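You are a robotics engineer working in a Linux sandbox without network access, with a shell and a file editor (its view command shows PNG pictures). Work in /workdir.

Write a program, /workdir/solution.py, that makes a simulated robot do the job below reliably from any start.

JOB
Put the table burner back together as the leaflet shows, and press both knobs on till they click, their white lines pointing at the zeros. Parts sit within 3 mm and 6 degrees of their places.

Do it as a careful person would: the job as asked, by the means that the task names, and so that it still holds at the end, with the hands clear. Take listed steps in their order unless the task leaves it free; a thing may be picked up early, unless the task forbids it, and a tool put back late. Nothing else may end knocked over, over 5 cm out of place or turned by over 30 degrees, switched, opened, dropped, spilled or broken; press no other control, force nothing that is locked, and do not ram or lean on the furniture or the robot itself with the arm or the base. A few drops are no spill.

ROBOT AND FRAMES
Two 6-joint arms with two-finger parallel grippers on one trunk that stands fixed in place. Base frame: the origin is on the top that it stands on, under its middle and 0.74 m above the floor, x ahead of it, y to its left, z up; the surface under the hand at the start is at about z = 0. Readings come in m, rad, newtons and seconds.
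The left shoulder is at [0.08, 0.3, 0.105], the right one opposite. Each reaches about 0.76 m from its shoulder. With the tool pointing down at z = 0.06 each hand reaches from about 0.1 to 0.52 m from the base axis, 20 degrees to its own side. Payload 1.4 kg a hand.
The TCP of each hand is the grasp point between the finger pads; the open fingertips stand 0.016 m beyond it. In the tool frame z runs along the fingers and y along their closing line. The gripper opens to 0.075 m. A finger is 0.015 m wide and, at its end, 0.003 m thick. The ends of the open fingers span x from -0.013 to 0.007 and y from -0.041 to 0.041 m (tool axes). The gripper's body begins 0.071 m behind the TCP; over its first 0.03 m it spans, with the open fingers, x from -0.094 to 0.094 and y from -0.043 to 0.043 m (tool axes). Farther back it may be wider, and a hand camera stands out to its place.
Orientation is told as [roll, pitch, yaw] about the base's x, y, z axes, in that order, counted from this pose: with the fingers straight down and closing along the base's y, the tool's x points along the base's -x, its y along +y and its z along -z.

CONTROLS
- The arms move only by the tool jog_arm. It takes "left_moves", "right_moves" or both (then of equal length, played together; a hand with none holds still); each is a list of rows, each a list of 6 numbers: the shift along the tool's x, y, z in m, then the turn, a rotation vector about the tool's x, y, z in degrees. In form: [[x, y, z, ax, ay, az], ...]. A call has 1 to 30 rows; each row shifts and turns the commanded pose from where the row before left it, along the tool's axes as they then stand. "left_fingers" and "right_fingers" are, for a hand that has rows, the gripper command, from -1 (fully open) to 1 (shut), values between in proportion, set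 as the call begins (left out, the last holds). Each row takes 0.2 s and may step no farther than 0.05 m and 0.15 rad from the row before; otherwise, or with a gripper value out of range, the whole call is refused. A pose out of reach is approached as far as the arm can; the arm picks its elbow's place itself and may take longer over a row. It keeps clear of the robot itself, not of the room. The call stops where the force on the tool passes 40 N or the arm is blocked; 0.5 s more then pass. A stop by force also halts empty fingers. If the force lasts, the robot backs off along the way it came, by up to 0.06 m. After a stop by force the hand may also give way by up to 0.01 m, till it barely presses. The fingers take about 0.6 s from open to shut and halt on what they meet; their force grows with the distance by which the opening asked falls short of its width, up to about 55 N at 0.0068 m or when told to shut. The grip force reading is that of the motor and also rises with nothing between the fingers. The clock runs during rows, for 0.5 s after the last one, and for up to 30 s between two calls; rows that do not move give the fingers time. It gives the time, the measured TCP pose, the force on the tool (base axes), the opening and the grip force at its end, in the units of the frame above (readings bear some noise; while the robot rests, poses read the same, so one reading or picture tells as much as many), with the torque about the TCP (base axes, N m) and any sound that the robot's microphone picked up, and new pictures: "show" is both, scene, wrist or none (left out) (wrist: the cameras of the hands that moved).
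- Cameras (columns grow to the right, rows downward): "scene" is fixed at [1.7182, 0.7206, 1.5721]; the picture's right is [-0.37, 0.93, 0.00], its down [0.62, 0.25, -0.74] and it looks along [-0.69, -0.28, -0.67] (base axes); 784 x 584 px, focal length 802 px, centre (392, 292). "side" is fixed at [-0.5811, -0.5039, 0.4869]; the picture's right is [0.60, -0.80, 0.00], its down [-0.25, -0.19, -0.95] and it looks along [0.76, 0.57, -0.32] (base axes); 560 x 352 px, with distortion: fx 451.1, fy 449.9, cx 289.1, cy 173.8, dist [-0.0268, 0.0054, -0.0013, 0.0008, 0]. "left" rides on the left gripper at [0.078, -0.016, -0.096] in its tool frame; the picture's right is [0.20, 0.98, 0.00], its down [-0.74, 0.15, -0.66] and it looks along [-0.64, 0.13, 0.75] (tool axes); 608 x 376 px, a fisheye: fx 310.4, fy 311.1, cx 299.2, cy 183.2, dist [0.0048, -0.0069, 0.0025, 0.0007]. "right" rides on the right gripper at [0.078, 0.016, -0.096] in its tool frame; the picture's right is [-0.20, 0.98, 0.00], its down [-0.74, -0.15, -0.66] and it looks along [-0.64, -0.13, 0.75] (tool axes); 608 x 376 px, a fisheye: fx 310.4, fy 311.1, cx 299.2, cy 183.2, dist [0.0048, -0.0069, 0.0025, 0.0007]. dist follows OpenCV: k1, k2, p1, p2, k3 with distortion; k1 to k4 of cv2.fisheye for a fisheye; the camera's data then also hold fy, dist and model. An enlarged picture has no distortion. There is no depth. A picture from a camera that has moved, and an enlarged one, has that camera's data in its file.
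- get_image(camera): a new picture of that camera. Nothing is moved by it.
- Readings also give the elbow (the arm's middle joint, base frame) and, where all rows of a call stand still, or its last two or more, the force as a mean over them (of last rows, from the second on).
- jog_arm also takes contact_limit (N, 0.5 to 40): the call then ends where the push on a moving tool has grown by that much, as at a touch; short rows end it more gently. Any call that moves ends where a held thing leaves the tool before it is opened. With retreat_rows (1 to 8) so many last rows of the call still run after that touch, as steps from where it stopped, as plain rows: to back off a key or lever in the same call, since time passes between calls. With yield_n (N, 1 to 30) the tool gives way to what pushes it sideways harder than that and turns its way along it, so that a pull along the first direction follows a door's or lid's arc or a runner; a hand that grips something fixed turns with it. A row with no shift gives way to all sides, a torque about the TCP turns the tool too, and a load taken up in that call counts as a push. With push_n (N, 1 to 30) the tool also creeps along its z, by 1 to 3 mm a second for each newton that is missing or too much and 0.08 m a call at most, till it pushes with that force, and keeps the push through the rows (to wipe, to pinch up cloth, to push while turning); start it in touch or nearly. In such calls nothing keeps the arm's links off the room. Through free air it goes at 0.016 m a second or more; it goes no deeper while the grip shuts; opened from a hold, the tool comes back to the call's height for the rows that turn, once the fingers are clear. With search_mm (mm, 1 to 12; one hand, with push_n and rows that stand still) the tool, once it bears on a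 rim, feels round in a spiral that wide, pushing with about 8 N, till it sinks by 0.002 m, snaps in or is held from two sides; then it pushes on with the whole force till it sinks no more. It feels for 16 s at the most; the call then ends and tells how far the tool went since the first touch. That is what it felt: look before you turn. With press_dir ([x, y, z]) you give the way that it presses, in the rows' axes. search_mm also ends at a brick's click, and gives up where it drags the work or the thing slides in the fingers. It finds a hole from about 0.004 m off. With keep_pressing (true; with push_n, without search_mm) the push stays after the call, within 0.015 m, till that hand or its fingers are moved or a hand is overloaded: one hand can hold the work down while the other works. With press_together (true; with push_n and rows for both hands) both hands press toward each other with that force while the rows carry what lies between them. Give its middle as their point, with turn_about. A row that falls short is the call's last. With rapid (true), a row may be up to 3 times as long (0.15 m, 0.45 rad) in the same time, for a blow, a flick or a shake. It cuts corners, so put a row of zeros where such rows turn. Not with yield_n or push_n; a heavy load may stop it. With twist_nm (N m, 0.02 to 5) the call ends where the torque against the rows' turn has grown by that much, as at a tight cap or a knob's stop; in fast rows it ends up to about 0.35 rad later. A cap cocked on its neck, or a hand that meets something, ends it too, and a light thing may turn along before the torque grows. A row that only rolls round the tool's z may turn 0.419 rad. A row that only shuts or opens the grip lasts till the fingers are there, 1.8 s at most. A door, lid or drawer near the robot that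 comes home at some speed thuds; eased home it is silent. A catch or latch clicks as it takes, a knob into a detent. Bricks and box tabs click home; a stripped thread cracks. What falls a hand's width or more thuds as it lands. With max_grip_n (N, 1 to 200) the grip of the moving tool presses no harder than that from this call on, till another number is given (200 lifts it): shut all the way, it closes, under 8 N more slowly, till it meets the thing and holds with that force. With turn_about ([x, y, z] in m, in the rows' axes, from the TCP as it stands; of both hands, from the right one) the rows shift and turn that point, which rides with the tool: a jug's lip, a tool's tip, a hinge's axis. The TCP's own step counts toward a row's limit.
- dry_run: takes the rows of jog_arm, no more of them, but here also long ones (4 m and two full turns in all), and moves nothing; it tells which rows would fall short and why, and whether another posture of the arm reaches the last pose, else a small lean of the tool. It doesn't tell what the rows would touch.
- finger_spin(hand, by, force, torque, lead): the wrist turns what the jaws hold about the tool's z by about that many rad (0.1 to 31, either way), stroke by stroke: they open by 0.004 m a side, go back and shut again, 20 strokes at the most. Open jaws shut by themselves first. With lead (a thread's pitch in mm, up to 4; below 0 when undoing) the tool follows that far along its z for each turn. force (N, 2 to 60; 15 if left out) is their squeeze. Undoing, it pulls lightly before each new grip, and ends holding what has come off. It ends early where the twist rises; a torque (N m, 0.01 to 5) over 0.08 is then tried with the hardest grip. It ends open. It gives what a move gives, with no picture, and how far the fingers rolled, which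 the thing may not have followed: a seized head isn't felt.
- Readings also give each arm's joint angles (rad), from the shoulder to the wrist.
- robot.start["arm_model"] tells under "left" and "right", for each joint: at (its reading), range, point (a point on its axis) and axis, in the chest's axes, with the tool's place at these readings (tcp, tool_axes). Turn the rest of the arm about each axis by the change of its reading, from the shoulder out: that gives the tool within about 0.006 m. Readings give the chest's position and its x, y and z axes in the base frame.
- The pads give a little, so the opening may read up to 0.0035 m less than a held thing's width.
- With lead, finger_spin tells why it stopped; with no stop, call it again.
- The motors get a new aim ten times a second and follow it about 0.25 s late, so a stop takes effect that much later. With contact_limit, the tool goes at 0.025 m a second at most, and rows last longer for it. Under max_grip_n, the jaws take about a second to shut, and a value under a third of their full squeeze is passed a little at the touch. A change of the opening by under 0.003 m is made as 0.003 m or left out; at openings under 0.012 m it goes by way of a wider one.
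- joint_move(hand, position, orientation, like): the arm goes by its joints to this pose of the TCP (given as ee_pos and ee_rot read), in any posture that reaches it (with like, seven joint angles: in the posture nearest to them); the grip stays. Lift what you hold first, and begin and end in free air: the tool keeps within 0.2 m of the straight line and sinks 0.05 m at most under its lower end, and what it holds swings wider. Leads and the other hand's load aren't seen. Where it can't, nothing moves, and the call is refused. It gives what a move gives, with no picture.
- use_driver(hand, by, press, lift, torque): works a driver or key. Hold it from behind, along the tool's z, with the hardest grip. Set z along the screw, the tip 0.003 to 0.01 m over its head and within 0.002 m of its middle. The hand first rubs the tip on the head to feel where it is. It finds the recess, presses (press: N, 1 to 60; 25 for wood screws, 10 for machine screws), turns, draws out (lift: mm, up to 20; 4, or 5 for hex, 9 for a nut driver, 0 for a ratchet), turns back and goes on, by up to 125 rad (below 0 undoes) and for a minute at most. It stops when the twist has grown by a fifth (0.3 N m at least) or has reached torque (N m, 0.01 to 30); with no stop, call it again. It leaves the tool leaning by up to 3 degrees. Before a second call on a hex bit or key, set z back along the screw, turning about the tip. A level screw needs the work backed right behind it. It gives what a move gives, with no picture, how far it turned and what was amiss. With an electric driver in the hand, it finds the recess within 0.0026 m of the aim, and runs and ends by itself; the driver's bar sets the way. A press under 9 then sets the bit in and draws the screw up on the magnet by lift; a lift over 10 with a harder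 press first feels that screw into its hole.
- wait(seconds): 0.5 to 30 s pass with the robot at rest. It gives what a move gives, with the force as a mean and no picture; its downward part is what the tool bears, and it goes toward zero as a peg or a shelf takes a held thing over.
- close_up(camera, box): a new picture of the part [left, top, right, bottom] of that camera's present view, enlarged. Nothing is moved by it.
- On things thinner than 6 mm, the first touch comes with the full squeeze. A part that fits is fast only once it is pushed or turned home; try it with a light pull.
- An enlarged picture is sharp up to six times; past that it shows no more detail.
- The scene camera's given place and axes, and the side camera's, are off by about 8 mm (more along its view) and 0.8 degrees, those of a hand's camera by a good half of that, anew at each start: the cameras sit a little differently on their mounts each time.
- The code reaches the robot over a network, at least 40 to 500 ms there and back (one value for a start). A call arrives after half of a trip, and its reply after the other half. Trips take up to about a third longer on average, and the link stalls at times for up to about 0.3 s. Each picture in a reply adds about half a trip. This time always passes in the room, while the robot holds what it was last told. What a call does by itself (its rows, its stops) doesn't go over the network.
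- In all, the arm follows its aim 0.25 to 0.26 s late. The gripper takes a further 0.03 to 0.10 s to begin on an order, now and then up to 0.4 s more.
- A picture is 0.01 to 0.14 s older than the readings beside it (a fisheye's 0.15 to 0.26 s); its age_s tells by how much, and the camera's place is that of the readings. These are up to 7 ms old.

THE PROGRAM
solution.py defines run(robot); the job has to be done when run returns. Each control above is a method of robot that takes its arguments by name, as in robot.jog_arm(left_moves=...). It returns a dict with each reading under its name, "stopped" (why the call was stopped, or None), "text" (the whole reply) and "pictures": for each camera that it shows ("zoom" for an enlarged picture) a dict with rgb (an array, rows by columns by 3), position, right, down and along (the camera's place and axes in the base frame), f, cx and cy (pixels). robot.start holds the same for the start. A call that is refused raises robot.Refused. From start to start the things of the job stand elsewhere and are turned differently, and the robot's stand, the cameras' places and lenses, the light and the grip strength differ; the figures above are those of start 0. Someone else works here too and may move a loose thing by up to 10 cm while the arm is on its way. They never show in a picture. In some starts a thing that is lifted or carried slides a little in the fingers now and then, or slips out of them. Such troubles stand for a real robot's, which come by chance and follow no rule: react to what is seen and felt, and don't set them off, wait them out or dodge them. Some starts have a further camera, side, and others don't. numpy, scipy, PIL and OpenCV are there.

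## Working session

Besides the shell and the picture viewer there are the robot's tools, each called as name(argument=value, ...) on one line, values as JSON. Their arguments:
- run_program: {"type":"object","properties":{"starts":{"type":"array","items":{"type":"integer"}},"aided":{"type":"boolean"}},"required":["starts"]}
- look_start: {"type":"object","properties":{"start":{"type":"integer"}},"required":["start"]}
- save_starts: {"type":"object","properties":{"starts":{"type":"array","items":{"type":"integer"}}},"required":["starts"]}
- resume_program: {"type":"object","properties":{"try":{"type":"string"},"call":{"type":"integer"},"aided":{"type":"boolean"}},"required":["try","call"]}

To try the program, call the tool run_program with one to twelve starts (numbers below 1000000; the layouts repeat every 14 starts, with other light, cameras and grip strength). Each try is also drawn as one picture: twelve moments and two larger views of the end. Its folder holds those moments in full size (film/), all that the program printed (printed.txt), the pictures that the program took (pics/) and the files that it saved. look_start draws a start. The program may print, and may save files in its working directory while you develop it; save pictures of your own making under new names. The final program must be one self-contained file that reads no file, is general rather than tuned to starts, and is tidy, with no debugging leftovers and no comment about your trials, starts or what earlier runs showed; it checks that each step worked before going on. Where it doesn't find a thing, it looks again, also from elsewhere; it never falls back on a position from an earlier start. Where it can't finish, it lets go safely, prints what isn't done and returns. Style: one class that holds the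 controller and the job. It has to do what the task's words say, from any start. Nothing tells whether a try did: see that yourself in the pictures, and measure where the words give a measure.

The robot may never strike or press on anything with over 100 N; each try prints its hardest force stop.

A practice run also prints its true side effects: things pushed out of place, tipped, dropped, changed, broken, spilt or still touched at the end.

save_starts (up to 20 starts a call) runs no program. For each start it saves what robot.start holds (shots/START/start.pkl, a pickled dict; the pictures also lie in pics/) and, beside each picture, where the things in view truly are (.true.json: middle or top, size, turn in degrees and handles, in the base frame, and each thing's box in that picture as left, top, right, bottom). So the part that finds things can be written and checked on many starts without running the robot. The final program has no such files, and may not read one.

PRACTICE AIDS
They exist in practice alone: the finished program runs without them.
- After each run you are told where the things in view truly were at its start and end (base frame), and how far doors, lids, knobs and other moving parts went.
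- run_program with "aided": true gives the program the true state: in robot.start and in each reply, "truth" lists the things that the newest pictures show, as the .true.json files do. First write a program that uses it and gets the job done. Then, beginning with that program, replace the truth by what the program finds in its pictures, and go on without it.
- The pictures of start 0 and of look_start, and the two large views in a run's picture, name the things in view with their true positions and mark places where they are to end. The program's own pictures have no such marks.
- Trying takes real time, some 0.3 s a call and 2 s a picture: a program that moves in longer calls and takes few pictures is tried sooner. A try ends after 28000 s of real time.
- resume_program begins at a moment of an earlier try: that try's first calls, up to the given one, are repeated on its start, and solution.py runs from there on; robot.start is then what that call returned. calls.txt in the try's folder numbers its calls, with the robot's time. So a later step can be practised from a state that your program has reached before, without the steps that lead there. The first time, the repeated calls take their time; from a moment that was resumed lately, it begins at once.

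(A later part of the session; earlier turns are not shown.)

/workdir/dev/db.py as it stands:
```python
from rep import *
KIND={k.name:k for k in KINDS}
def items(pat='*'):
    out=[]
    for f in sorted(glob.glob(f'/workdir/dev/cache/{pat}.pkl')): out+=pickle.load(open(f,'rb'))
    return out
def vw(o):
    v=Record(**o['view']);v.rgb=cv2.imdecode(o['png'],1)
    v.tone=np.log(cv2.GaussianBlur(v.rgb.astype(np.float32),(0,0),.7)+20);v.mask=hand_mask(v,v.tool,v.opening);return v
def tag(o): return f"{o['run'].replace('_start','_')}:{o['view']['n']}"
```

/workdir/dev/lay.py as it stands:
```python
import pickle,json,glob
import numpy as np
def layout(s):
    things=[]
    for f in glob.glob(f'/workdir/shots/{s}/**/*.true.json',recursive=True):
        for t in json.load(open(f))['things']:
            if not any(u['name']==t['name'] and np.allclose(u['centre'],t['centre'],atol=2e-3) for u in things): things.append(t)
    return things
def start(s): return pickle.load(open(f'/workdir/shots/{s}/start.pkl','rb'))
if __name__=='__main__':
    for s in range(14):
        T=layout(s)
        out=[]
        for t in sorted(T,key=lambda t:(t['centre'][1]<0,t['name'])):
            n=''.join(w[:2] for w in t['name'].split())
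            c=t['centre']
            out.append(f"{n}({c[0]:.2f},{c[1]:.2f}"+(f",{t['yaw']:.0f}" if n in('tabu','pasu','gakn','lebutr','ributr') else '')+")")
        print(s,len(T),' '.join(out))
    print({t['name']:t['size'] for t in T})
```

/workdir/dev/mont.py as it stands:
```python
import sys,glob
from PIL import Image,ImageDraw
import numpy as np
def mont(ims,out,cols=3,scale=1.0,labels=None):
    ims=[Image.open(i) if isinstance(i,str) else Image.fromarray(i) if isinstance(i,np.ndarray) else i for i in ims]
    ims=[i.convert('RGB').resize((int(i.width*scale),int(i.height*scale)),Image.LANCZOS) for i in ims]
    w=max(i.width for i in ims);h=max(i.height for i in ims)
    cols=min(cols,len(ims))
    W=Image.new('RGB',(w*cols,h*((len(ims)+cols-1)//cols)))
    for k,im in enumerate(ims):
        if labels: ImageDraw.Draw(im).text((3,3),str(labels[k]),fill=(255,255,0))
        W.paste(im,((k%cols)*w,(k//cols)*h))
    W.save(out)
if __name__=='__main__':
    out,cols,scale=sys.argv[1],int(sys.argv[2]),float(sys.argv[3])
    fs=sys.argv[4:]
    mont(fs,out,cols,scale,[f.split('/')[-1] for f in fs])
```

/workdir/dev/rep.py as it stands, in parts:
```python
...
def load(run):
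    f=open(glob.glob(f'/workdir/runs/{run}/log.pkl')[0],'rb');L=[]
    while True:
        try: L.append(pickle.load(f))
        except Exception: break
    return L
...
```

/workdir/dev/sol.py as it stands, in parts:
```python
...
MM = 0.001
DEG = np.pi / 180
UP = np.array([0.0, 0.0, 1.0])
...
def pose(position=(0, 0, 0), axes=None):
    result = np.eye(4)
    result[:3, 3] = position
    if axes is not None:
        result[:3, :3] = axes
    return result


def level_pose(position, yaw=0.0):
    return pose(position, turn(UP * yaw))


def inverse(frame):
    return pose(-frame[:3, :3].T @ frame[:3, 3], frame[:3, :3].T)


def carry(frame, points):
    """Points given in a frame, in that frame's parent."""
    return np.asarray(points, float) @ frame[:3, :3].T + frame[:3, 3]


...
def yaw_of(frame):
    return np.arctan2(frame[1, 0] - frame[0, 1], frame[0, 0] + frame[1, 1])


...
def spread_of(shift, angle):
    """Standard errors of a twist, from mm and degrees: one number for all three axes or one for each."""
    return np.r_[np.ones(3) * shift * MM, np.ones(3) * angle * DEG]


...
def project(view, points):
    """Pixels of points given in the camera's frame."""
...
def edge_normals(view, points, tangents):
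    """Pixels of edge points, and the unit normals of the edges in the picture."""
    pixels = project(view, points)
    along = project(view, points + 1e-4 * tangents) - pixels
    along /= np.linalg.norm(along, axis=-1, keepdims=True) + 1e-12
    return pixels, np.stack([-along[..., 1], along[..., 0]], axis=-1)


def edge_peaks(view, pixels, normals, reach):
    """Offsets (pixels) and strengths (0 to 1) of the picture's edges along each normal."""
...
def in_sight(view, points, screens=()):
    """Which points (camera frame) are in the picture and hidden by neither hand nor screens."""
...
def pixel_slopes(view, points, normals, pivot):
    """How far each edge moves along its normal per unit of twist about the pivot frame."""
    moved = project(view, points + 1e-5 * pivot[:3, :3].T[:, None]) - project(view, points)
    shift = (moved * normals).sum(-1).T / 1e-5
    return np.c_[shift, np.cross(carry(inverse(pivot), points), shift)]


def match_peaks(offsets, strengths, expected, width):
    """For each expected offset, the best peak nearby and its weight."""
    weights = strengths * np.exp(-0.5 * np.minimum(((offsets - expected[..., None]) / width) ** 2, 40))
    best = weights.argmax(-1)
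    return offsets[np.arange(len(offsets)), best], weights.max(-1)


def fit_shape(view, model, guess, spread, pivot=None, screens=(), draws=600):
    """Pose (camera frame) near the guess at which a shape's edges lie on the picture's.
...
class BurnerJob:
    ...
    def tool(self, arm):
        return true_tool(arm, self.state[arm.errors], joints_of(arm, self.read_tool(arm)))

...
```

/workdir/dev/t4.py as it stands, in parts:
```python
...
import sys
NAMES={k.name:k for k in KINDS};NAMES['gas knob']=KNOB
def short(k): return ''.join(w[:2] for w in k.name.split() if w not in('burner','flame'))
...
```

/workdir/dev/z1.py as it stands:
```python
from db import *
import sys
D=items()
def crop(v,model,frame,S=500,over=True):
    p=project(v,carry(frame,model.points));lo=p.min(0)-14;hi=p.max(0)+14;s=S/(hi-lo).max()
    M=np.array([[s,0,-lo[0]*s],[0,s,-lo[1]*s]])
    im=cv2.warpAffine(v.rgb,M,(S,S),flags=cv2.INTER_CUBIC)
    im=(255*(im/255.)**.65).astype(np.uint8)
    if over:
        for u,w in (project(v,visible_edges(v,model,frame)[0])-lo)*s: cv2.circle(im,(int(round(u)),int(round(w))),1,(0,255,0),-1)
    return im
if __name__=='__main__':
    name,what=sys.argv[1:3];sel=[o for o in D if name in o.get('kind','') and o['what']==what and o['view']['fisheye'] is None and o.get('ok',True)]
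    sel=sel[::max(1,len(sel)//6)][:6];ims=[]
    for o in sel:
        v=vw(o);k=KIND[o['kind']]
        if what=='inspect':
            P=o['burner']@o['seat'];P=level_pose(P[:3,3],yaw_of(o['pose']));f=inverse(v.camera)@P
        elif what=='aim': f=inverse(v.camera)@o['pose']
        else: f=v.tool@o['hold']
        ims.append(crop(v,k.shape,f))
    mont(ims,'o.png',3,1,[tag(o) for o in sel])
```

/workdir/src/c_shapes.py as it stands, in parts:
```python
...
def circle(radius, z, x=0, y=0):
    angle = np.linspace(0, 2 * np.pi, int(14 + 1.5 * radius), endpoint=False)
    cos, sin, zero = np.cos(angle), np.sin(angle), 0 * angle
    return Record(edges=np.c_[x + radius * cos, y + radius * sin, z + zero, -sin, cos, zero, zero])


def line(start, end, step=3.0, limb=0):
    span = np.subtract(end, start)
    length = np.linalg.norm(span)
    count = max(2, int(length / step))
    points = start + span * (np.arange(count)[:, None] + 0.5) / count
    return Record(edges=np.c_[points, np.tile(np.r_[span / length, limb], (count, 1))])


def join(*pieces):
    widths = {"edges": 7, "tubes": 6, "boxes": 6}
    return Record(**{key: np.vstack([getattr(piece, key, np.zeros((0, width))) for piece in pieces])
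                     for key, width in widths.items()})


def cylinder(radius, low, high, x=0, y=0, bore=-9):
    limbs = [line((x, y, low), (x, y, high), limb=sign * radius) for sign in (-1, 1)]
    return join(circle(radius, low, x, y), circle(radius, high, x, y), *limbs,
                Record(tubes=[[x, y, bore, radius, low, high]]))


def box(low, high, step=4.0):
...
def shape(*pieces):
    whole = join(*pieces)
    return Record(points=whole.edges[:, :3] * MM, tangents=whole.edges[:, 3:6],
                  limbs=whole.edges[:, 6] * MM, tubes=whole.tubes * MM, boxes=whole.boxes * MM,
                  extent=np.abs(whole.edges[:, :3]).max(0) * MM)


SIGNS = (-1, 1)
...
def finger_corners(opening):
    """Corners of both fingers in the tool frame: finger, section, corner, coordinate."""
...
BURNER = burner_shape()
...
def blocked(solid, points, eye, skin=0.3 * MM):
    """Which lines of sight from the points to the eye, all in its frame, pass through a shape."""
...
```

View /workdir/dev/o.png

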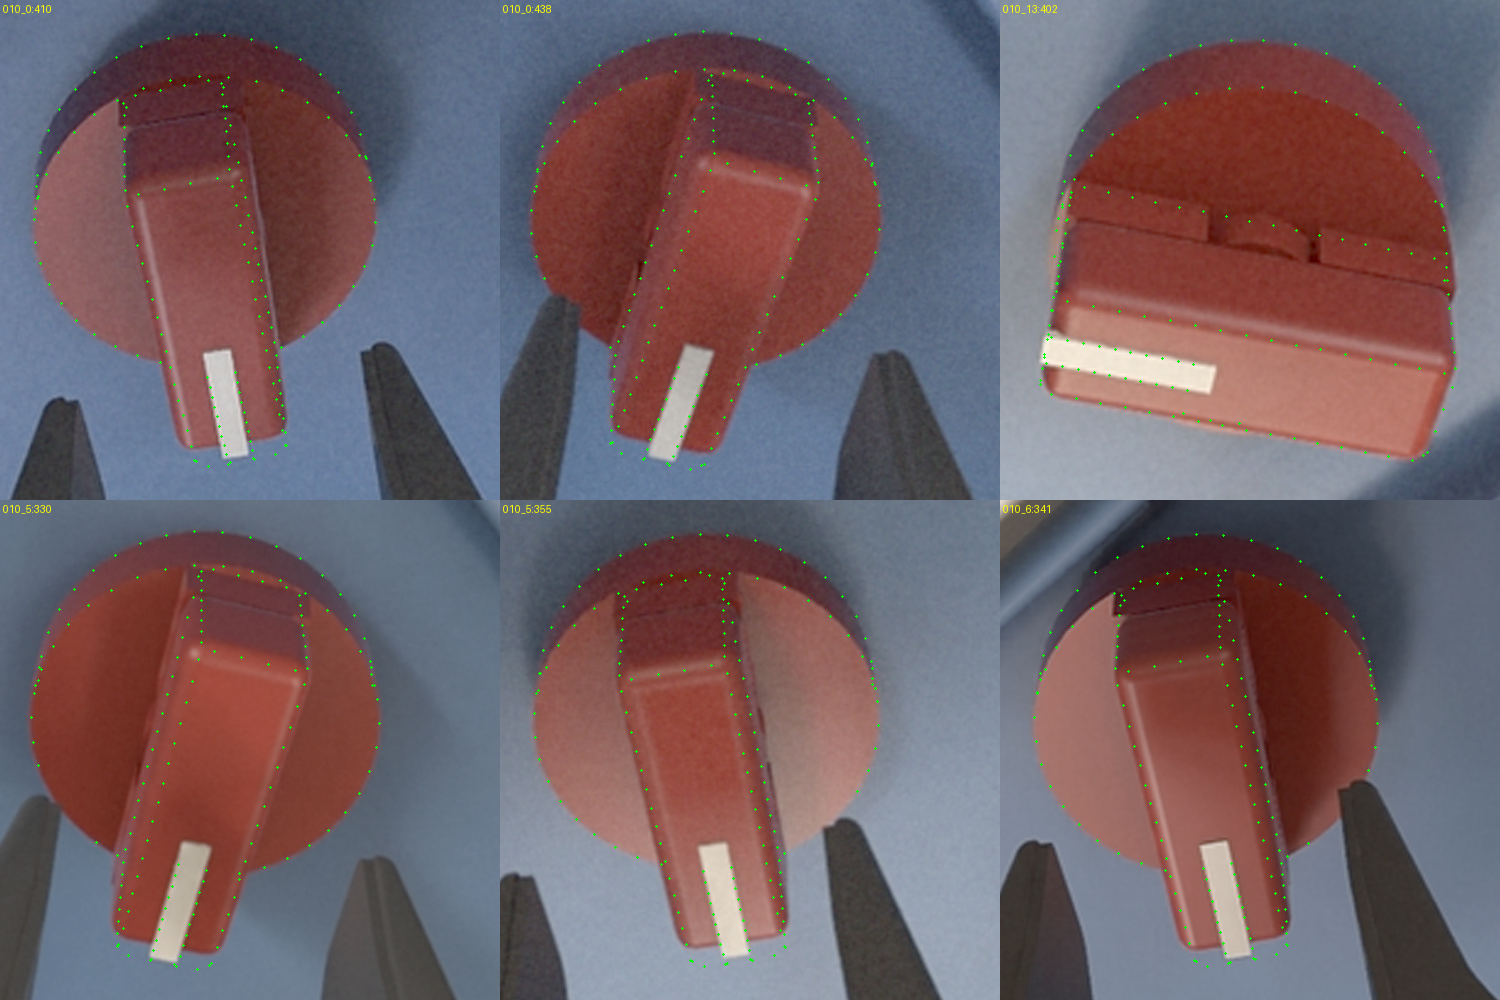

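```bash
cd /workdir/dev; cat > a5.py <<'EOF'
from db import *
D=items()
def truth_of(o,P):
    n=o['kind'].replace('knob','gas knob')
    T=[t for t in o['truth'] or [] if t['name']==n]
    if not T: return None
    t=min(T,key=lambda t:np.linalg.norm(t['centre'][:2]-P[:2,3]))
    return t if np.linalg.norm(t['centre'][:2]-P[:2,3])<.025 else None
if __name__=='__main__':
  for k in KIND:
    s=''
    for o in D:
        if o['what']=='aim' and o['kind']==k and o['ok'] and o['view']['fisheye'] is None:
            t=truth_of(o,o['pose'])
            if t: s+=f" {o['run'][9:]}{o['view']['hand'][0]}:{(o['pose'][2,3]-t['foot_top_z'][0])*1000:.1f}"
    print(k,s)
EOF
python a5.py
```

```text
drip ring  0l:0.9 0r:-3.7 1r:2.0 1l:-1.8 13l:3.2 13r:-1.5 3l:0.1 3l:0.1 3l:0.3 3l:-0.1 3l:0.1 3l:0.1 3l:-0.0 3l:-0.1 3l:-0.2 3l:0.2 3l:0.3 5r:-0.9 5l:-0.6 6l:-1.0 6r:-1.7 7r:-0.5 7l:-1.0 9r:1.5 9l:-2.7
large burner body  0l:0.8 1l:0.9 13l:1.0 5l:1.0 6l:0.6 7l:-0.3 9l:-1.6 9r:3.1
small burner body  0r:-1.7 1r:0.2 13r:0.6 5r:0.6 6r:0.9 7r:1.5 9r:1.9
large flame crown  0l:5.1 1r:-1.8 1r:-2.1 1r:-2.4 1r:-2.3 1r:-2.1 1r:-2.5 1r:-2.5 1r:-2.3 1r:-2.2 1r:-2.5 1r:-2.0 13r:-0.3 5r:0.3 6r:-0.9 7r:-0.1 9r:0.3
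small flame crown  0l:0.1 13l:1.4 5l:-0.7 6l:-0.8 7l:-1.1 9l:-1.4
large burner cap  0l:0.9 13l:1.6 5l:0.2 6l:0.2 7l:-0.0 9r:3.2
small burner cap  0r:-0.6 13r:0.3 13r:-0.2 5r:0.7 6r:0.1 7r:0.5 9r:0.4
pan support  0l:-1.7 0r:-3.7 13r:-2.7 13l:0.8 5r:-2.0 5l:-2.8 6l:-3.0 6r:-2.7 6r:-2.8 7r:-0.5 9l:-2.8 9r:-1.4
knob  0r:3.5 0l:4.2 13l:2.8 5l:4.0 5r:5.3 6r:4.1 6l:-1.3 9r:0.5 9l:4.0 9r:5.5 9r:6.1
```

```bash
cd /workdir/dev; cat > z2.py <<'EOF'
from z1 import *
ims=[];lab=[]
for a in sys.argv[1:]:
    name,what,i=a.split(':')
    sel=[o for o in D if name in o.get('kind','') and o['what']==what and o['view']['fisheye'] is None and o.get('ok',True)]
    o=sel[int(i)%len(sel)];v=vw(o);k=KIND[o['kind']]
    if what=='inspect': f=inverse(v.camera)@level_pose((o['burner']@o['seat'])[:3,3],yaw_of(o['pose']))
    elif what=='aim': f=inverse(v.camera)@o['pose']
    else: f=v.tool@o['hold']
    ims.append(crop(v,k.shape,f,600));lab.append(tag(o))
mont(ims,'o.png',3,1,lab)
EOF
python z2.py ring:aim:0 ring:inspect:3 support:aim:2 body:aim:1 crown:aim:0 cap:aim:3
```

```text
(no output)
```

View /workdir/dev/o.png

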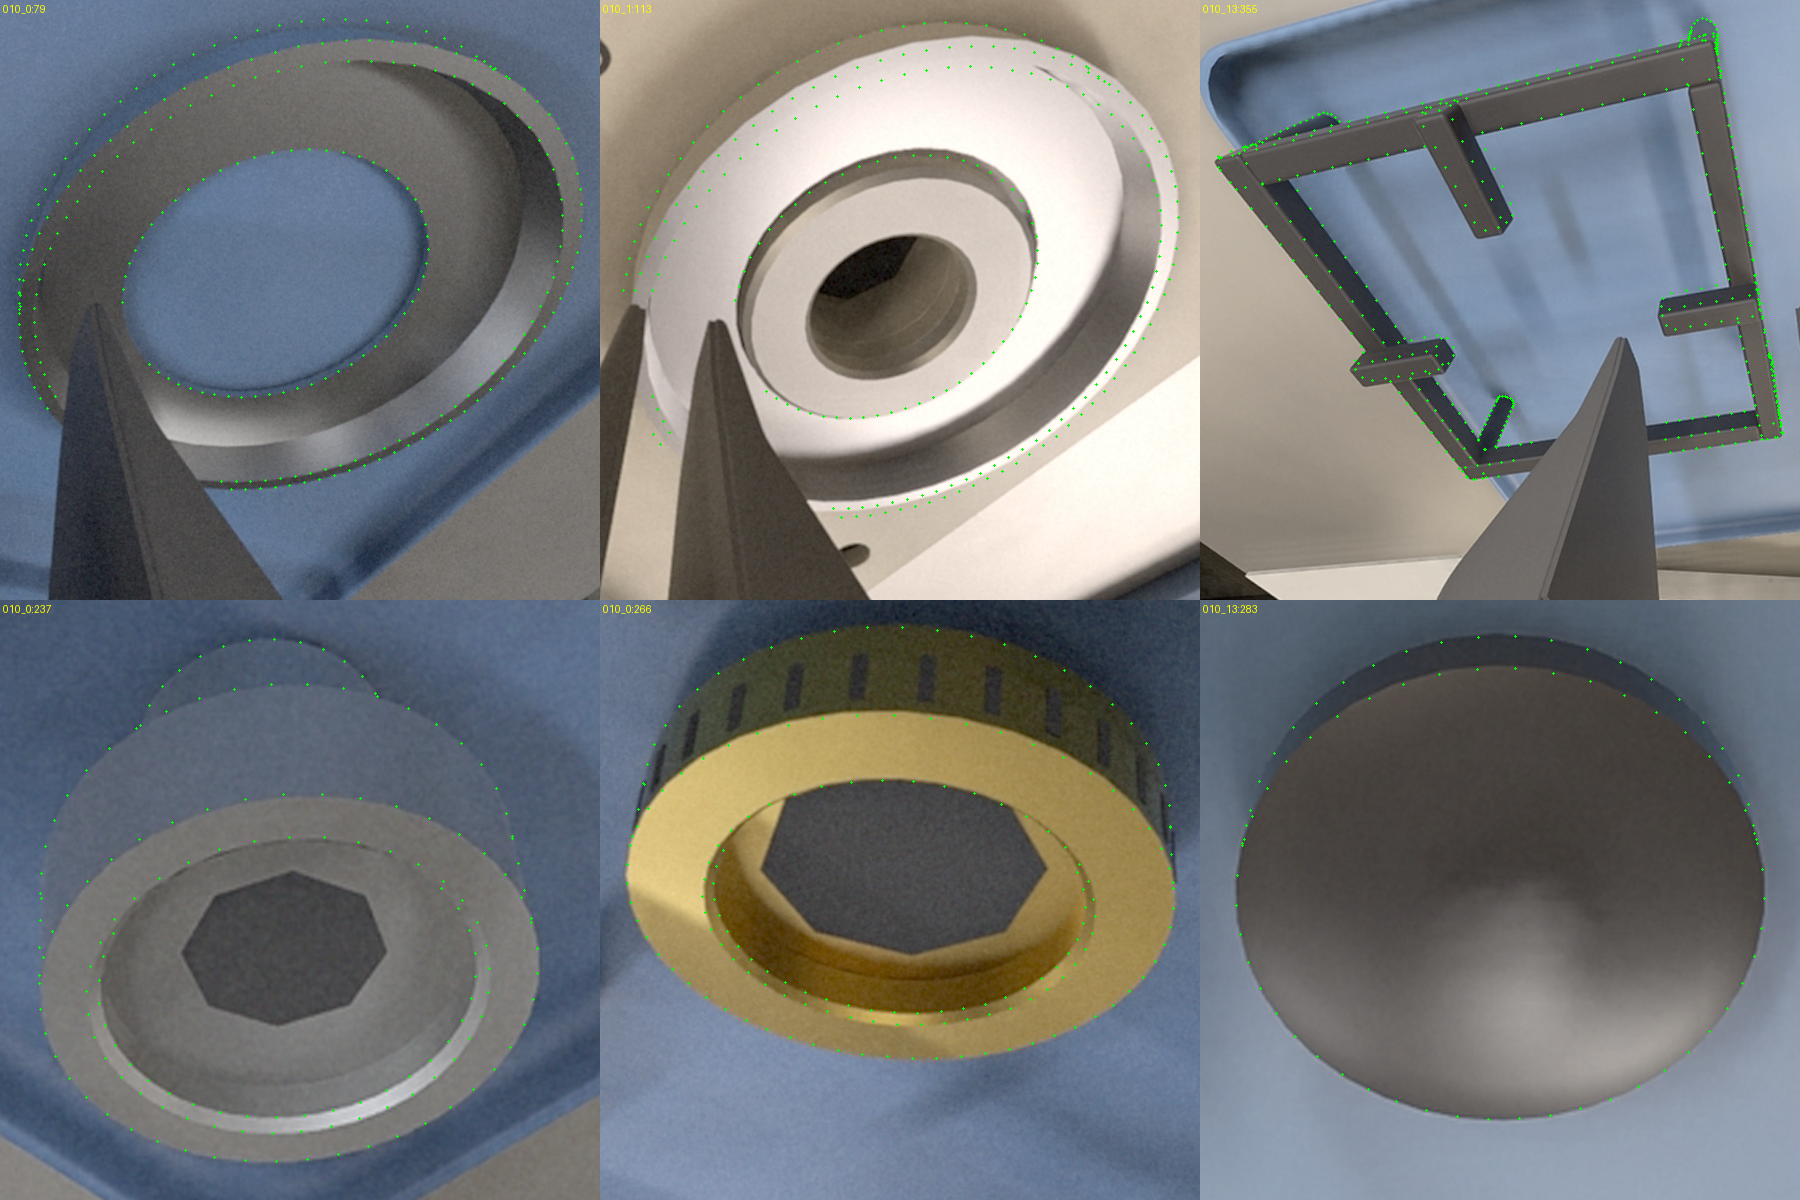

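```bash
cd /workdir/dev; cat > cal.py <<'EOF'
"""Joint calibration of shape dimensions from cached views. usage: cal.py kind"""
from a5 import *
import sys,sol
def ring(p):
    return shape(circle(p['r1'],p['z1']),circle(p['r2'],p['z2']),circle(p['r3'],p['z3']),circle(p['r4'],p['z4']),
      Record(tubes=[[0,0,p['r2'],p['r1'],9,min(p['z1'],p['z2'])],[0,0,(p['r2']+p['r3'])/2,p['r1']-1.5,3,9],[0,0,p['r4'],p['r3']+2,0,min(p['z3'],p['z4'])]]))
def knob(p):
    return shape(cylinder(p['r'],p['z0'],p['z1']),box((-p['w'],-p['l'],p['z1']),(p['w'],p['l'],p['z2']),2),
       *[line((p['sw']*s,p['s0'],p['sz']),(p['sw']*s,p['s1'],p['sz']),1.2) for s in SIGNS],
       *[line((-p['sw'],y,p['sz']),(p['sw'],y,p['sz']),1.2) for y in(p['s0'],p['s1'])])
def support(p):
    c=p['c'];w=p['w'];e=c+w
    pieces=[cylinder(p['r'],p['z0'],p['z1'],c*a,c*b) for a in SIGNS for b in SIGNS]
    for s in SIGNS:
        pieces+=[box((-e,c*s-w,p['z1']),(e,c*s+w,p['z2']),5),box((c*s-w,-e,p['z1']),(c*s+w,e,p['z2']),5),
           box((p['pi']*s,-p['pw'],p['z3']),(p['po']*s,p['pw'],p['z4'])),box((-p['pw'],p['pi']*s,p['z3']),(p['pw'],p['po']*s,p['z4']))]
    return shape(*pieces)
def body(p):
    return shape(cylinder(p['r'],p['z1'],p['z2'],bore=p['rb']),cylinder(p['rs'],p['z0'],p['z1']),circle(p['rc'],p['z2']),circle(p['rb'],p['zb']),Record(tubes=[[0,0,-9,p['r'],p['z1'],30]]))
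def crown(p):
    return shape(cylinder(p['r'],p['z1'],p['z2'],bore=p['rb']),circle(p['rc'],p['z2']),circle(p['rb'],p['zb']),Record(tubes=[[0,0,-9,p['rc'],0,10.5]]))
def cap(p):
    return shape(cylinder(p['r'],p['z1'],p['z2']))
M={'drip ring':(ring,dict(r1=52.5,z1=13,r2=49.5,z2=13,r3=46,z3=3,r4=31.3,z4=3)),
   'knob':(knob,dict(r=17.7,z0=0,z1=7,w=5.6,l=16.9,z2=23.7,sw=1.35,s0=4,s1=17,sz=24.4)),
   'pan support':(support,dict(c=60,w=3.8,r=3.75,z0=4,z1=37.2,z2=46,z3=45,z4=53.8,pi=36,po=63.8,pw=3.5)),
   'large burner body':(body,dict(r=27,z0=2,z1=22,z2=36,rb=22,rc=23,zb=35,rs=15.5)),
   'small burner body':(body,dict(r=21,z0=2,z1=22,z2=36,rb=16,rc=17,zb=35,rs=12)),
   'large flame crown':(crown,dict(r=29,z1=5.5,z2=16.5,rb=20,rc=21,zb=15.5)),
   'small flame crown':(crown,dict(r=23,z1=5.5,z2=16.5,rb=14,rc=15,zb=15.5)),
   'large burner cap':(cap,dict(r=29,z1=5.5,z2=11.5)),'small burner cap':(cap,dict(r=23,z1=5.5,z2=11.5))}
def pts(model,frame):
    eye=inverse(frame)[:3,3];toward=(eye-model.points)*[1,1,0];d=np.linalg.norm(toward,axis=1,keepdims=True)+1e-9
    r=model.limbs[:,None];q=np.minimum(np.abs(r)/d,1)
    return model.points+(np.abs(r)*q*toward+r*np.sqrt(1-q**2)*np.cross(UP,toward))/d
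def run(name):
    f,p=M[name];p={k:v+.013 for k,v in p.items()};p0=dict(p);keys=list(p);V=[];kind=KIND[name]
    for o in D:
        if o.get('kind')!=name or o['what'] not in('aim','inspect') or not o.get('ok',True): continue
        if o['view']['fisheye'] is not None and (name!='pan support'): continue
        P=o['pose'] if o['what']=='aim' else level_pose((o['burner']@o['seat'])[:3,3],yaw_of(o['pose']))
        t=truth_of(o,P)
        if not t or sum(x.o['run']==o['run'] and x.o['what']==o['what'] for x in V)>=3: continue
        v=vw(o);P=P.copy();dz=t['foot_top_z'][0]-P[2,3]
        if o['what']=='aim':
            ray=P[:3,3]+UP*kind.top-v.camera[:3,3];P[:3,3]+=ray/ray[2]*dz
        else: P[2,3]+=dz
        sp=spread_of((4,4,1.5),(.7,.7,.05 if kind.round else 3)) if o['what']=='aim' else spread_of((.9,.9,.6),(.4,.4,.05 if kind.round else 3))
        scr=[(KIND[n].shape,inverse(v.camera)@o['burner']@s) for n,s in o['fitted'] if o['what']=='inspect' and not(n==name and np.allclose(s,o['seat']))]
        scr+=[(BURNER,inverse(v.camera)@o['burner'])]
        V.append(Record(o=o,v=v,guess=inverse(v.camera)@P,sp=sp,scr=scr))
    for it in range(9):
        model=f(p);H=np.eye(len(keys))/2**2;g=np.array([p0[k]-p[k] for k in keys])/2**2;sc=[];tw={'aim':[],'inspect':[]}
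        mods=[f({**p,k:p[k]+1e-4}) for k in keys]
        for x in V:
            fit=fit_shape(x.v,model,x.guess,x.sp,screens=x.scr);sc.append(fit.score);tw[x.o['what']].append(fit.twist/U)
            P=pts(model,fit.pose);seen=~blocked(model,P,inverse(fit.pose)[:3,3]);seen[seen]=in_sight(x.v,carry(fit.pose,P[seen]),x.scr)
            C=carry(fit.pose,P[seen]);px,nm=edge_normals(x.v,C,model.tangents[seen]@fit.pose[:3,:3].T)
            Jt=pixel_slopes(x.v,C,nm,fit.pose)
            Jp=np.array([((project(x.v,carry(fit.pose,pts(m,fit.pose)[seen]))-px)*nm).sum(1)/1e-4 if len(m.points)==len(P) else 0*px[:,0] for m in mods]).T
            r,w=match_peaks(*edge_peaks(x.v,px,nm,9),np.zeros(len(px)),3 if it<3 else 2 if it<6 else 1.3);w=w/6
            A=Jt.T*w@Jt+np.diag(x.sp**-2.);B=Jt.T*w@Jp;a=Jt.T*w@r-fit.twist/x.sp**2
            H+=Jp.T*w@Jp-B.T@np.linalg.solve(A,B);g+=Jp.T*w@r-B.T@np.linalg.solve(A,a)
        d=np.linalg.solve(H,g)
        for k,e in zip(keys,d): p[k]+=e
        if it in(0,8): print(name,len(V),f'score {np.mean(sc):.3f} min {np.min(sc):.2f}',' '.join(f'{k}={p[k]:.2f}' for k in keys))
    print('   sd',np.sqrt(np.diag(np.linalg.inv(H))).round(2))
    for k,t in tw.items(): print('  ',k,np.mean(t,0),np.std(t,0))
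for n in M:
    if any(a in n for a in sys.argv[1:]): run(n)
EOF
export OMP_NUM_THREADS=1 OPENBLAS_NUM_THREADS=1; (python cal.py ring knob body > c1.txt 2>&1 & python cal.py support crown cap > c2.txt 2>&1; wait); cat c1.txt c2.txt
```

```text
drip ring 31 score 0.474 min 0.36 r1=53.35 z1=12.22 r2=50.26 z2=12.24 r3=47.06 z3=2.33 r4=31.15 z4=2.25
drip ring 31 score 0.734 min 0.63 r1=53.34 z1=12.22 r2=50.26 z2=12.24 r3=48.30 z3=2.17 r4=31.10 z4=2.15
   sd [0.12 0.3  0.11 0.3  0.11 0.33 0.07 0.33]
   aim [ 0.06 -0.28  0.76  0.2   0.25  0.  ] [0.8  0.81 1.66 0.74 0.24 0.  ]
   inspect [ 0.07  0.16 -0.18 -0.01  0.05 -0.  ] [0.53 0.49 0.2  0.05 0.06 0.  ]
knob 19 score 0.567 min 0.50 r=17.77 z0=0.09 z1=7.85 w=5.71 l=16.85 z2=23.78 sw=1.46 s0=3.25 s1=17.23 sz=24.75
knob 19 score 0.688 min 0.63 r=17.87 z0=0.29 z1=8.24 w=5.89 l=16.72 z2=23.26 sw=1.47 s0=2.85 s1=17.36 sz=24.71
   sd [0.06 0.43 0.4  0.03 0.07 0.36 0.03 0.13 0.16 0.37]
   aim [ 0.2   0.01  0.02 -0.04 -0.04 -0.19] [0.6  0.42 0.69 0.2  0.24 1.22]
   inspect [ 0.1   0.2   0.03 -0.03  0.03  0.17] [0.18 0.13 0.22 0.06 0.13 1.14]
large burner body 15 score 0.706 min 0.60 r=27.05 z0=2.01 z1=21.97 z2=36.07 rb=21.99 rc=22.95 zb=34.91 rs=15.51
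large burner body 15 score 0.723 min 0.61 r=27.05 z0=2.01 z1=22.07 z2=36.09 rb=21.93 rc=22.96 zb=34.99 rs=15.51
   sd [0.11 2.   0.55 0.49 0.09 0.09 0.49 2.  ]
   aim [ 0.19 -0.1   0.56  0.3  -0.01  0.  ] [0.66 0.56 1.19 0.24 0.11 0.  ]
   inspect [ 0.27  0.1  -0.14 -0.02  0.04 -0.  ] [0.27 0.49 0.16 0.05 0.05 0.  ]
small burner body 14 score 0.684 min 0.57 r=21.01 z0=2.18 z1=21.95 z2=36.06 rb=15.98 rc=16.90 zb=34.88 rs=12.23
small burner body 14 score 0.695 min 0.57 r=21.02 z0=2.31 z1=21.94 z2=36.03 rb=15.92 rc=16.94 zb=34.94 rs=12.29
   sd [0.08 0.88 0.48 0.42 0.08 0.07 0.44 0.37]
   aim [ 0.02 -0.02  0.55 -0.14 -0.09  0.  ] [0.49 0.78 1.04 0.1  0.15 0.  ]
   inspect [ 0.41  0.04 -0.12  0.02  0.04 -0.  ] [0.26 0.23 0.28 0.07 0.08 0.  ]
pan support 27 score 0.655 min 0.58 c=59.78 w=3.79 r=3.77 z0=3.31 z1=35.49 z2=44.03 z3=44.96 z4=53.51 pi=35.42 po=63.59 pw=3.64
pan support 27 score 0.754 min 0.69 c=59.74 w=3.82 r=3.80 z0=3.51 z1=35.55 z2=43.91 z3=45.37 z4=53.96 pi=35.17 po=63.48 pw=3.72
   sd [0.14 0.02 0.03 0.46 0.36 0.34 0.35 0.32 0.1  0.16 0.03]
   aim [ 0.62 -0.14  0.15 -0.03 -0.01  0.  ] [0.82 1.1  1.06 0.28 0.25 0.05]
   inspect [-0.31 -0.12 -0.08  0.07  0.03 -0.02] [0.53 0.54 0.21 0.14 0.06 0.07]
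large flame crown 15 score 0.732 min 0.61 r=28.96 z1=5.25 z2=16.20 rb=19.96 rc=20.92 zb=15.06
large flame crown 15 score 0.738 min 0.62 r=28.95 z1=5.24 z2=16.20 rb=19.89 rc=20.94 zb=15.14
   sd [0.1  0.43 0.39 0.08 0.08 0.4 ]
   aim [-0.11  0.56  0.44 -0.29 -0.08 -0.  ] [1.72 1.75 2.02 0.22 0.21 0.  ]
   inspect [-0.29 -0.35 -0.15  0.09  0.01  0.  ] [0.32 0.29 0.26 0.1  0.1  0.  ]
small flame crown 12 score 0.770 min 0.70 r=23.08 z1=4.70 z2=15.69 rb=14.02 rc=15.00 zb=14.52
small flame crown 12 score 0.782 min 0.72 r=23.07 z1=4.67 z2=15.68 rb=13.97 rc=15.02 zb=14.59
   sd [0.09 0.49 0.45 0.08 0.07 0.46]
   aim [ 0.36 -0.27  0.2   0.15  0.08  0.  ] [0.54 0.69 0.88 0.25 0.15 0.  ]
   inspect [-0.24  0.28 -0.09 -0.03  0.    0.  ] [0.42 0.45 0.3  0.05 0.05 0.  ]
large burner cap 12 score 0.752 min 0.58 r=28.98 z1=6.21 z2=12.22
large burner cap 12 score 0.753 min 0.58 r=28.96 z1=6.28 z2=12.24
   sd [0.11 0.49 0.46]
   aim [-0.75 -0.33  0.4   0.07  0.11  0.  ] [0.85 1.37 1.09 0.29 0.14 0.  ]
   inspect [ 0.03  0.15 -0.04  0.    0.1   0.  ] [0.56 0.52 0.12 0.1  0.08 0.  ]
small burner cap 13 score 0.749 min 0.64 r=22.91 z1=6.28 z2=12.33
small burner cap 13 score 0.750 min 0.63 r=22.88 z1=6.39 z2=12.36
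   sd [0.09 0.5  0.47]
   aim [-0.27  0.17 -0.05 -0.22 -0.05 -0.  ] [0.46 0.34 0.4  0.13 0.07 0.  ]
   inspect [ 0.01 -0.28 -0.01  0.05  0.03 -0.  ] [0.26 0.48 0.16 0.05 0.05 0.  ]
```

```bash
cd /workdir/dev
cat > a6.py <<'EOF'
from a5 import *
import lay
for o in D:
    if o['what']=='aim' and o['kind']=='drip ring' and o['ok'] and o['view']['fisheye'] is None:
        t=truth_of(o,o['pose']);L=load(o['run']);n=o['view']['n'];h=o['view']['hand']
        v=Record(**o['view']);tool=v.camera@v.tool
        off=np.r_[t['centre'][:2]-o['pose'][:2,3],0]
        tr=min((x for x in lay.layout(int(o['run'][9:])%14) if 'tray' in x['name']),key=lambda x:abs(x['centre'][1]-t['centre'][1]))
        T=level_pose((*tr['centre'][:2],0),tr['yaw']*DEG)
        tips=carry(inverse(T),carry(tool,finger_corners(.018)[:,:2].reshape(-1,3))+off)
        rim=(np.array(tr['size'][:2])/2-np.abs(tips[:,:2])).min()
        d=tool[:3,3]-o['pose'][:3,3];ang=(np.arctan2(d[1],d[0])/DEG-t['yaw'])
        if n<130: print(tag(o),h,'frame off',(off/MM).round(1),'tips to tray outer edge %.1f'%(rim/MM),'r %.1f'%(np.hypot(*d[:2])/MM),'side',np.sign(d@tool[:3,1]),'ang',[int(ang%m) for m in(22.5,30,36,45)],'open',[L[n+k][2].get(h+'_opening') for k in(3,4,5)])
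EOF
python a6.py
```

```text
010_0:79 left frame off [10.5  0.4  0. ] tips to tray outer edge 79.4 r 52.8 side -1.0 ang [6, 6, 6, 6] open [0.0031, 0.0024, 0.002]
010_0:106 right frame off [8.8 4.4 0. ] tips to tray outer edge 17.2 r 51.9 side -1.0 ang [12, 12, 30, 12] open [0.0033, 0.0026, 0.0026]
010_1:69 right frame off [10.3  5.8  0. ] tips to tray outer edge 17.3 r 51.4 side -1.0 ang [9, 9, 27, 9] open [0.0035, 0.0028, 0.0028]
010_1:95 left frame off [-2.3  2.1  0. ] tips to tray outer edge 18.0 r 53.6 side -1.0 ang [0, 22, 4, 22] open [0.001, 0.0003, 0.0003]
010_13:79 left frame off [ 8.4 -5.2  0. ] tips to tray outer edge 15.4 r 53.1 side 1.0 ang [16, 16, 34, 16] open [0.0031, 0.0023, 0.0023]
010_13:105 right frame off [-0.6 -0.8  0. ] tips to tray outer edge 15.8 r 51.8 side -1.0 ang [8, 8, 26, 8] open [0.0029, 0.0021, 0.0021]
010_3:89 left frame off [ 3.1 -8.1  0. ] tips to tray outer edge 5.0 r 51.1 side 1.0 ang [6, 13, 1, 28] open [0.002, 0.0014, 0.0014]
010_3:111 left frame off [ 3.4 -7.9  0. ] tips to tray outer edge 4.4 r 51.9 side 1.0 ang [2, 9, 33, 24] open [0.0014, 0.0, 0.0]
010_3:124 left frame off [ 4.9 -9.2  0. ] tips to tray outer edge 0.7 r 51.4 side 1.0 ang [17, 2, 26, 17] open [0.0173, 0.0173, 0.0173]
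010_5:69 right frame off [-20.4  -2.8   0. ] tips to tray outer edge 29.7 r 53.0 side -1.0 ang [20, 12, 24, 42] open [0.0034, 0.0026, 0.0026]
010_5:96 left frame off [-16.7  -4.2   0. ] tips to tray outer edge 88.7 r 51.4 side -1.0 ang [21, 21, 21, 21] open [0.0013, 0.0003, 0.0003]
010_6:74 left frame off [-3.7 -1.9  0. ] tips to tray outer edge 64.5 r 51.5 side 1.0 ang [1, 1, 19, 1] open [0.0015, 0.0009, 0.0009]
010_6:100 right frame off [-6.9  1.2  0. ] tips to tray outer edge 24.0 r 51.8 side -1.0 ang [9, 1, 13, 31] open [0.0012, 0.0009, 0.0006]
010_7:77 right frame off [11.2  1.6  0. ] tips to tray outer edge 17.1 r 51.6 side -1.0 ang [20, 27, 15, 42] open [0.0012, 0.0003, 0.0003]
010_7:101 left frame off [16.7 -3.5  0. ] tips to tray outer edge 18.4 r 50.9 side 1.0 ang [14, 14, 32, 14] open [0.0026, 0.002, 0.002]
010_9:74 right frame off [-4.8  7.1  0. ] tips to tray outer edge 29.6 r 51.5 side 1.0 ang [4, 19, 13, 4] open [0.003, 0.0024, 0.0024]
010_9:102 left frame off [-5.4  1.1  0. ] tips to tray outer edge 25.4 r 50.7 side 1.0 ang [11, 26, 20, 11] open [0.0014, 0.0013, 0.0013]
```

```bash
cd /workdir/dev; cat > a7.py <<'EOF'
from rep import *
import sys
def show(L,i):
    n,kw,r=L[i]
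    if n!='jog_arm': return
    h='left' if 'left_moves' in kw else 'right'
    o={k:v for k,v in kw.items() if 'moves' not in k and k!='press_dir'}
    print(' ',i,h,len(kw[h+'_moves']),(np.sum(kw[h+'_moves'],0)[:3]*1000).round(1),o,np.array(r[h+'_ee_pos'])*1000,r[h+'_contact_force'],r[h+'_opening'],r.get('heard',''),(r['stopped'] or '')[:90],r['time'])
for run in sys.argv[1:]:
    L=load(run);print(run)
    idx=[i for i,(n,kw,r) in enumerate(L) if r.get('heard') or 'passed its limit' in str(r.get('stopped'))]
    for i in sorted({j for i in idx for j in range(i-2,i+3)}): show(L,i)
    print(L[idx[0]][2]['text'][-500:])
EOF
python a7.py 010_start5 010_start0 | cut -c1-220
```

```text
010_start5
  342 left 1 [-1.6 -0.5  3.7] {} [312.1 162.7  96.6] [-1.1, 1.7, 0.3] 0.011   479.9
  343 left 2 [-1.1 -0.4  5. ] {'contact_limit': 9} [311.1 162.4  91.2] [0.9, -0.3, 1.0] 0.011   480.9
  344 left 10 [0. 0. 0.] {'push_n': 30} [308.3 163.7  81.2] [3.1, -2.2, 28.7] 0.011 snap  483.6
  345 left 2 [0. 0. 0.] {'left_fingers': 0.44000000000000006} [308.9 163.5  77.9] [-2.9, 0.9, 3.9] 0.021  stopped in row 1 (left hand): the force on the tool passed its limit at 41 N (the readings 484.8
  346 left 4 [  2.7  -1.  -28.2] {} [309.3 163.8 103.7] [-0.4, 0.2, -0.6] 0.021   486.3
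  366 right 1 [-0.2  0.6  3.2] {} [213.9  22.6  97.3] [0.1, 0.4, 1.5] 0.011   518.4
  367 right 2 [-1.1 -0.6  5.6] {'contact_limit': 9} [213.4  22.4  90.5] [0.4, 1.3, 0.2] 0.011   519.4
  368 right 10 [0. 0. 0.] {'push_n': 30} [210.7  21.4  77.6] [0.7, 0.7, 27.4] 0.0114 snap  522.1
  369 right 2 [0. 0. 0.] {'right_fingers': 0.42933333333333323} [211.7  21.3  76.4] [2.2, -3.4, 22.8] 0.0213   523.3
  370 right 4 [  0.8  -1.9 -26.3] {} [212.3  20.4  90.6] [-0.1, -0.8, -0.8] 0.0213   524.8
421, 0.1561]
right_ee_rot: [-0.011, 0.096, -0.616]
right_contact_force: [-0.3, 0.3, 0.4]
right_mean force: [-0.11, 0.13, -0.22]
right_moment: [0.01, -0.05, 0.0]
right_opening: 0.0387
right_finger_force: 0.1
right_joint angles: [-0.7, 0.03, 0.0, 1.693, 1.515, 1.59, -0.084]
right_elbow: [0.0808, -0.3181, 0.3689]
left joints allow a turn about the tool's z of: [1.92, -2.269]
chest position: [-0.0, -0.0, 0.105]
chest axes: [[1.0, 0.0, 0.0003], [0.0, 1.0, 0.0002], [-0.0003, -0.0002, 1.0]]
heard: snap
010_start0
  424 right 1 [ 0.5 -0.4  3.4] {} [254.7  -6.2  98.6] [0.6, 0.9, 6.3] 0.011   817.7
  425 right 2 [0.4 0.1 6.3] {'contact_limit': 9} [254.4  -6.7  98.4] [-0.7, -1.7, 0.2] 0.011  stopped in row 2 (right hand): the force on the tool changed by as much as was asked; the  819.3
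  426 right 10 [0. 0. 0.] {'push_n': 30} [251.4  -9.1  81.9] [0.5, 0.6, 28.3] 0.0112 snap  822.1
  427 right 2 [0. 0. 0.] {'right_fingers': 0.43466666666666665} [252.8  -7.2  79.1] [1.4, 1.7, 21.2] 0.0211   823.6
  428 right 4 [ -0.6   0.5 -28. ] {} [253.3  -7.2  97.7] [-0.8, -0.1, -0.7] 0.0211   825.2
  449 left 1 [-0.8 -0.3  3.8] {} [176.1 114.4  97.3] [0.7, -1.3, 1.7] 0.011   866.8
  450 left 1 [0.1 0.3 4.6] {'contact_limit': 9} [175.  113.9  93.5] [0.2, -0.2, 1.0] 0.011   867.8
  451 left 10 [0. 0. 0.] {'push_n': 30} [172.7 115.   80.8] [2.5, 3.1, 30.0] 0.011 snap  870.7
  452 left 2 [0. 0. 0.] {'left_fingers': 0.44000000000000006} [174.6 113.8  78.3] [1.9, 1.3, 22.1] 0.0211   872.0
  453 left 4 [  0.8   0.4 -27.5] {} [174.5 113.6  98.3] [0.0, 0.5, -0.2] 0.0211   873.6
.0091, 0.0819]
right_ee_rot: [0.059, -0.099, 0.499]
right_contact_force: [0.5, 0.6, 28.3]
right_mean force: [0.69, 1.24, 20.43]
right_moment: [-0.49, -0.11, 0.02]
right_opening: 0.0112
right_finger_force: 54.6
right_joint angles: [0.93, 0.346, 0.0, 1.58, 1.103, 1.559, 0.429]
right_elbow: [0.1249, -0.212, 0.3531]
right joints allow a turn about the tool's z of: [1.571, -2.618]
chest position: [-0.0001, -0.0, 0.105]
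chest axes: [[1.0, 0.0, 0.0002], [0.0, 1.0, 0.0], [-0.0002, 0.0, 1.0]]
heard: snap
```

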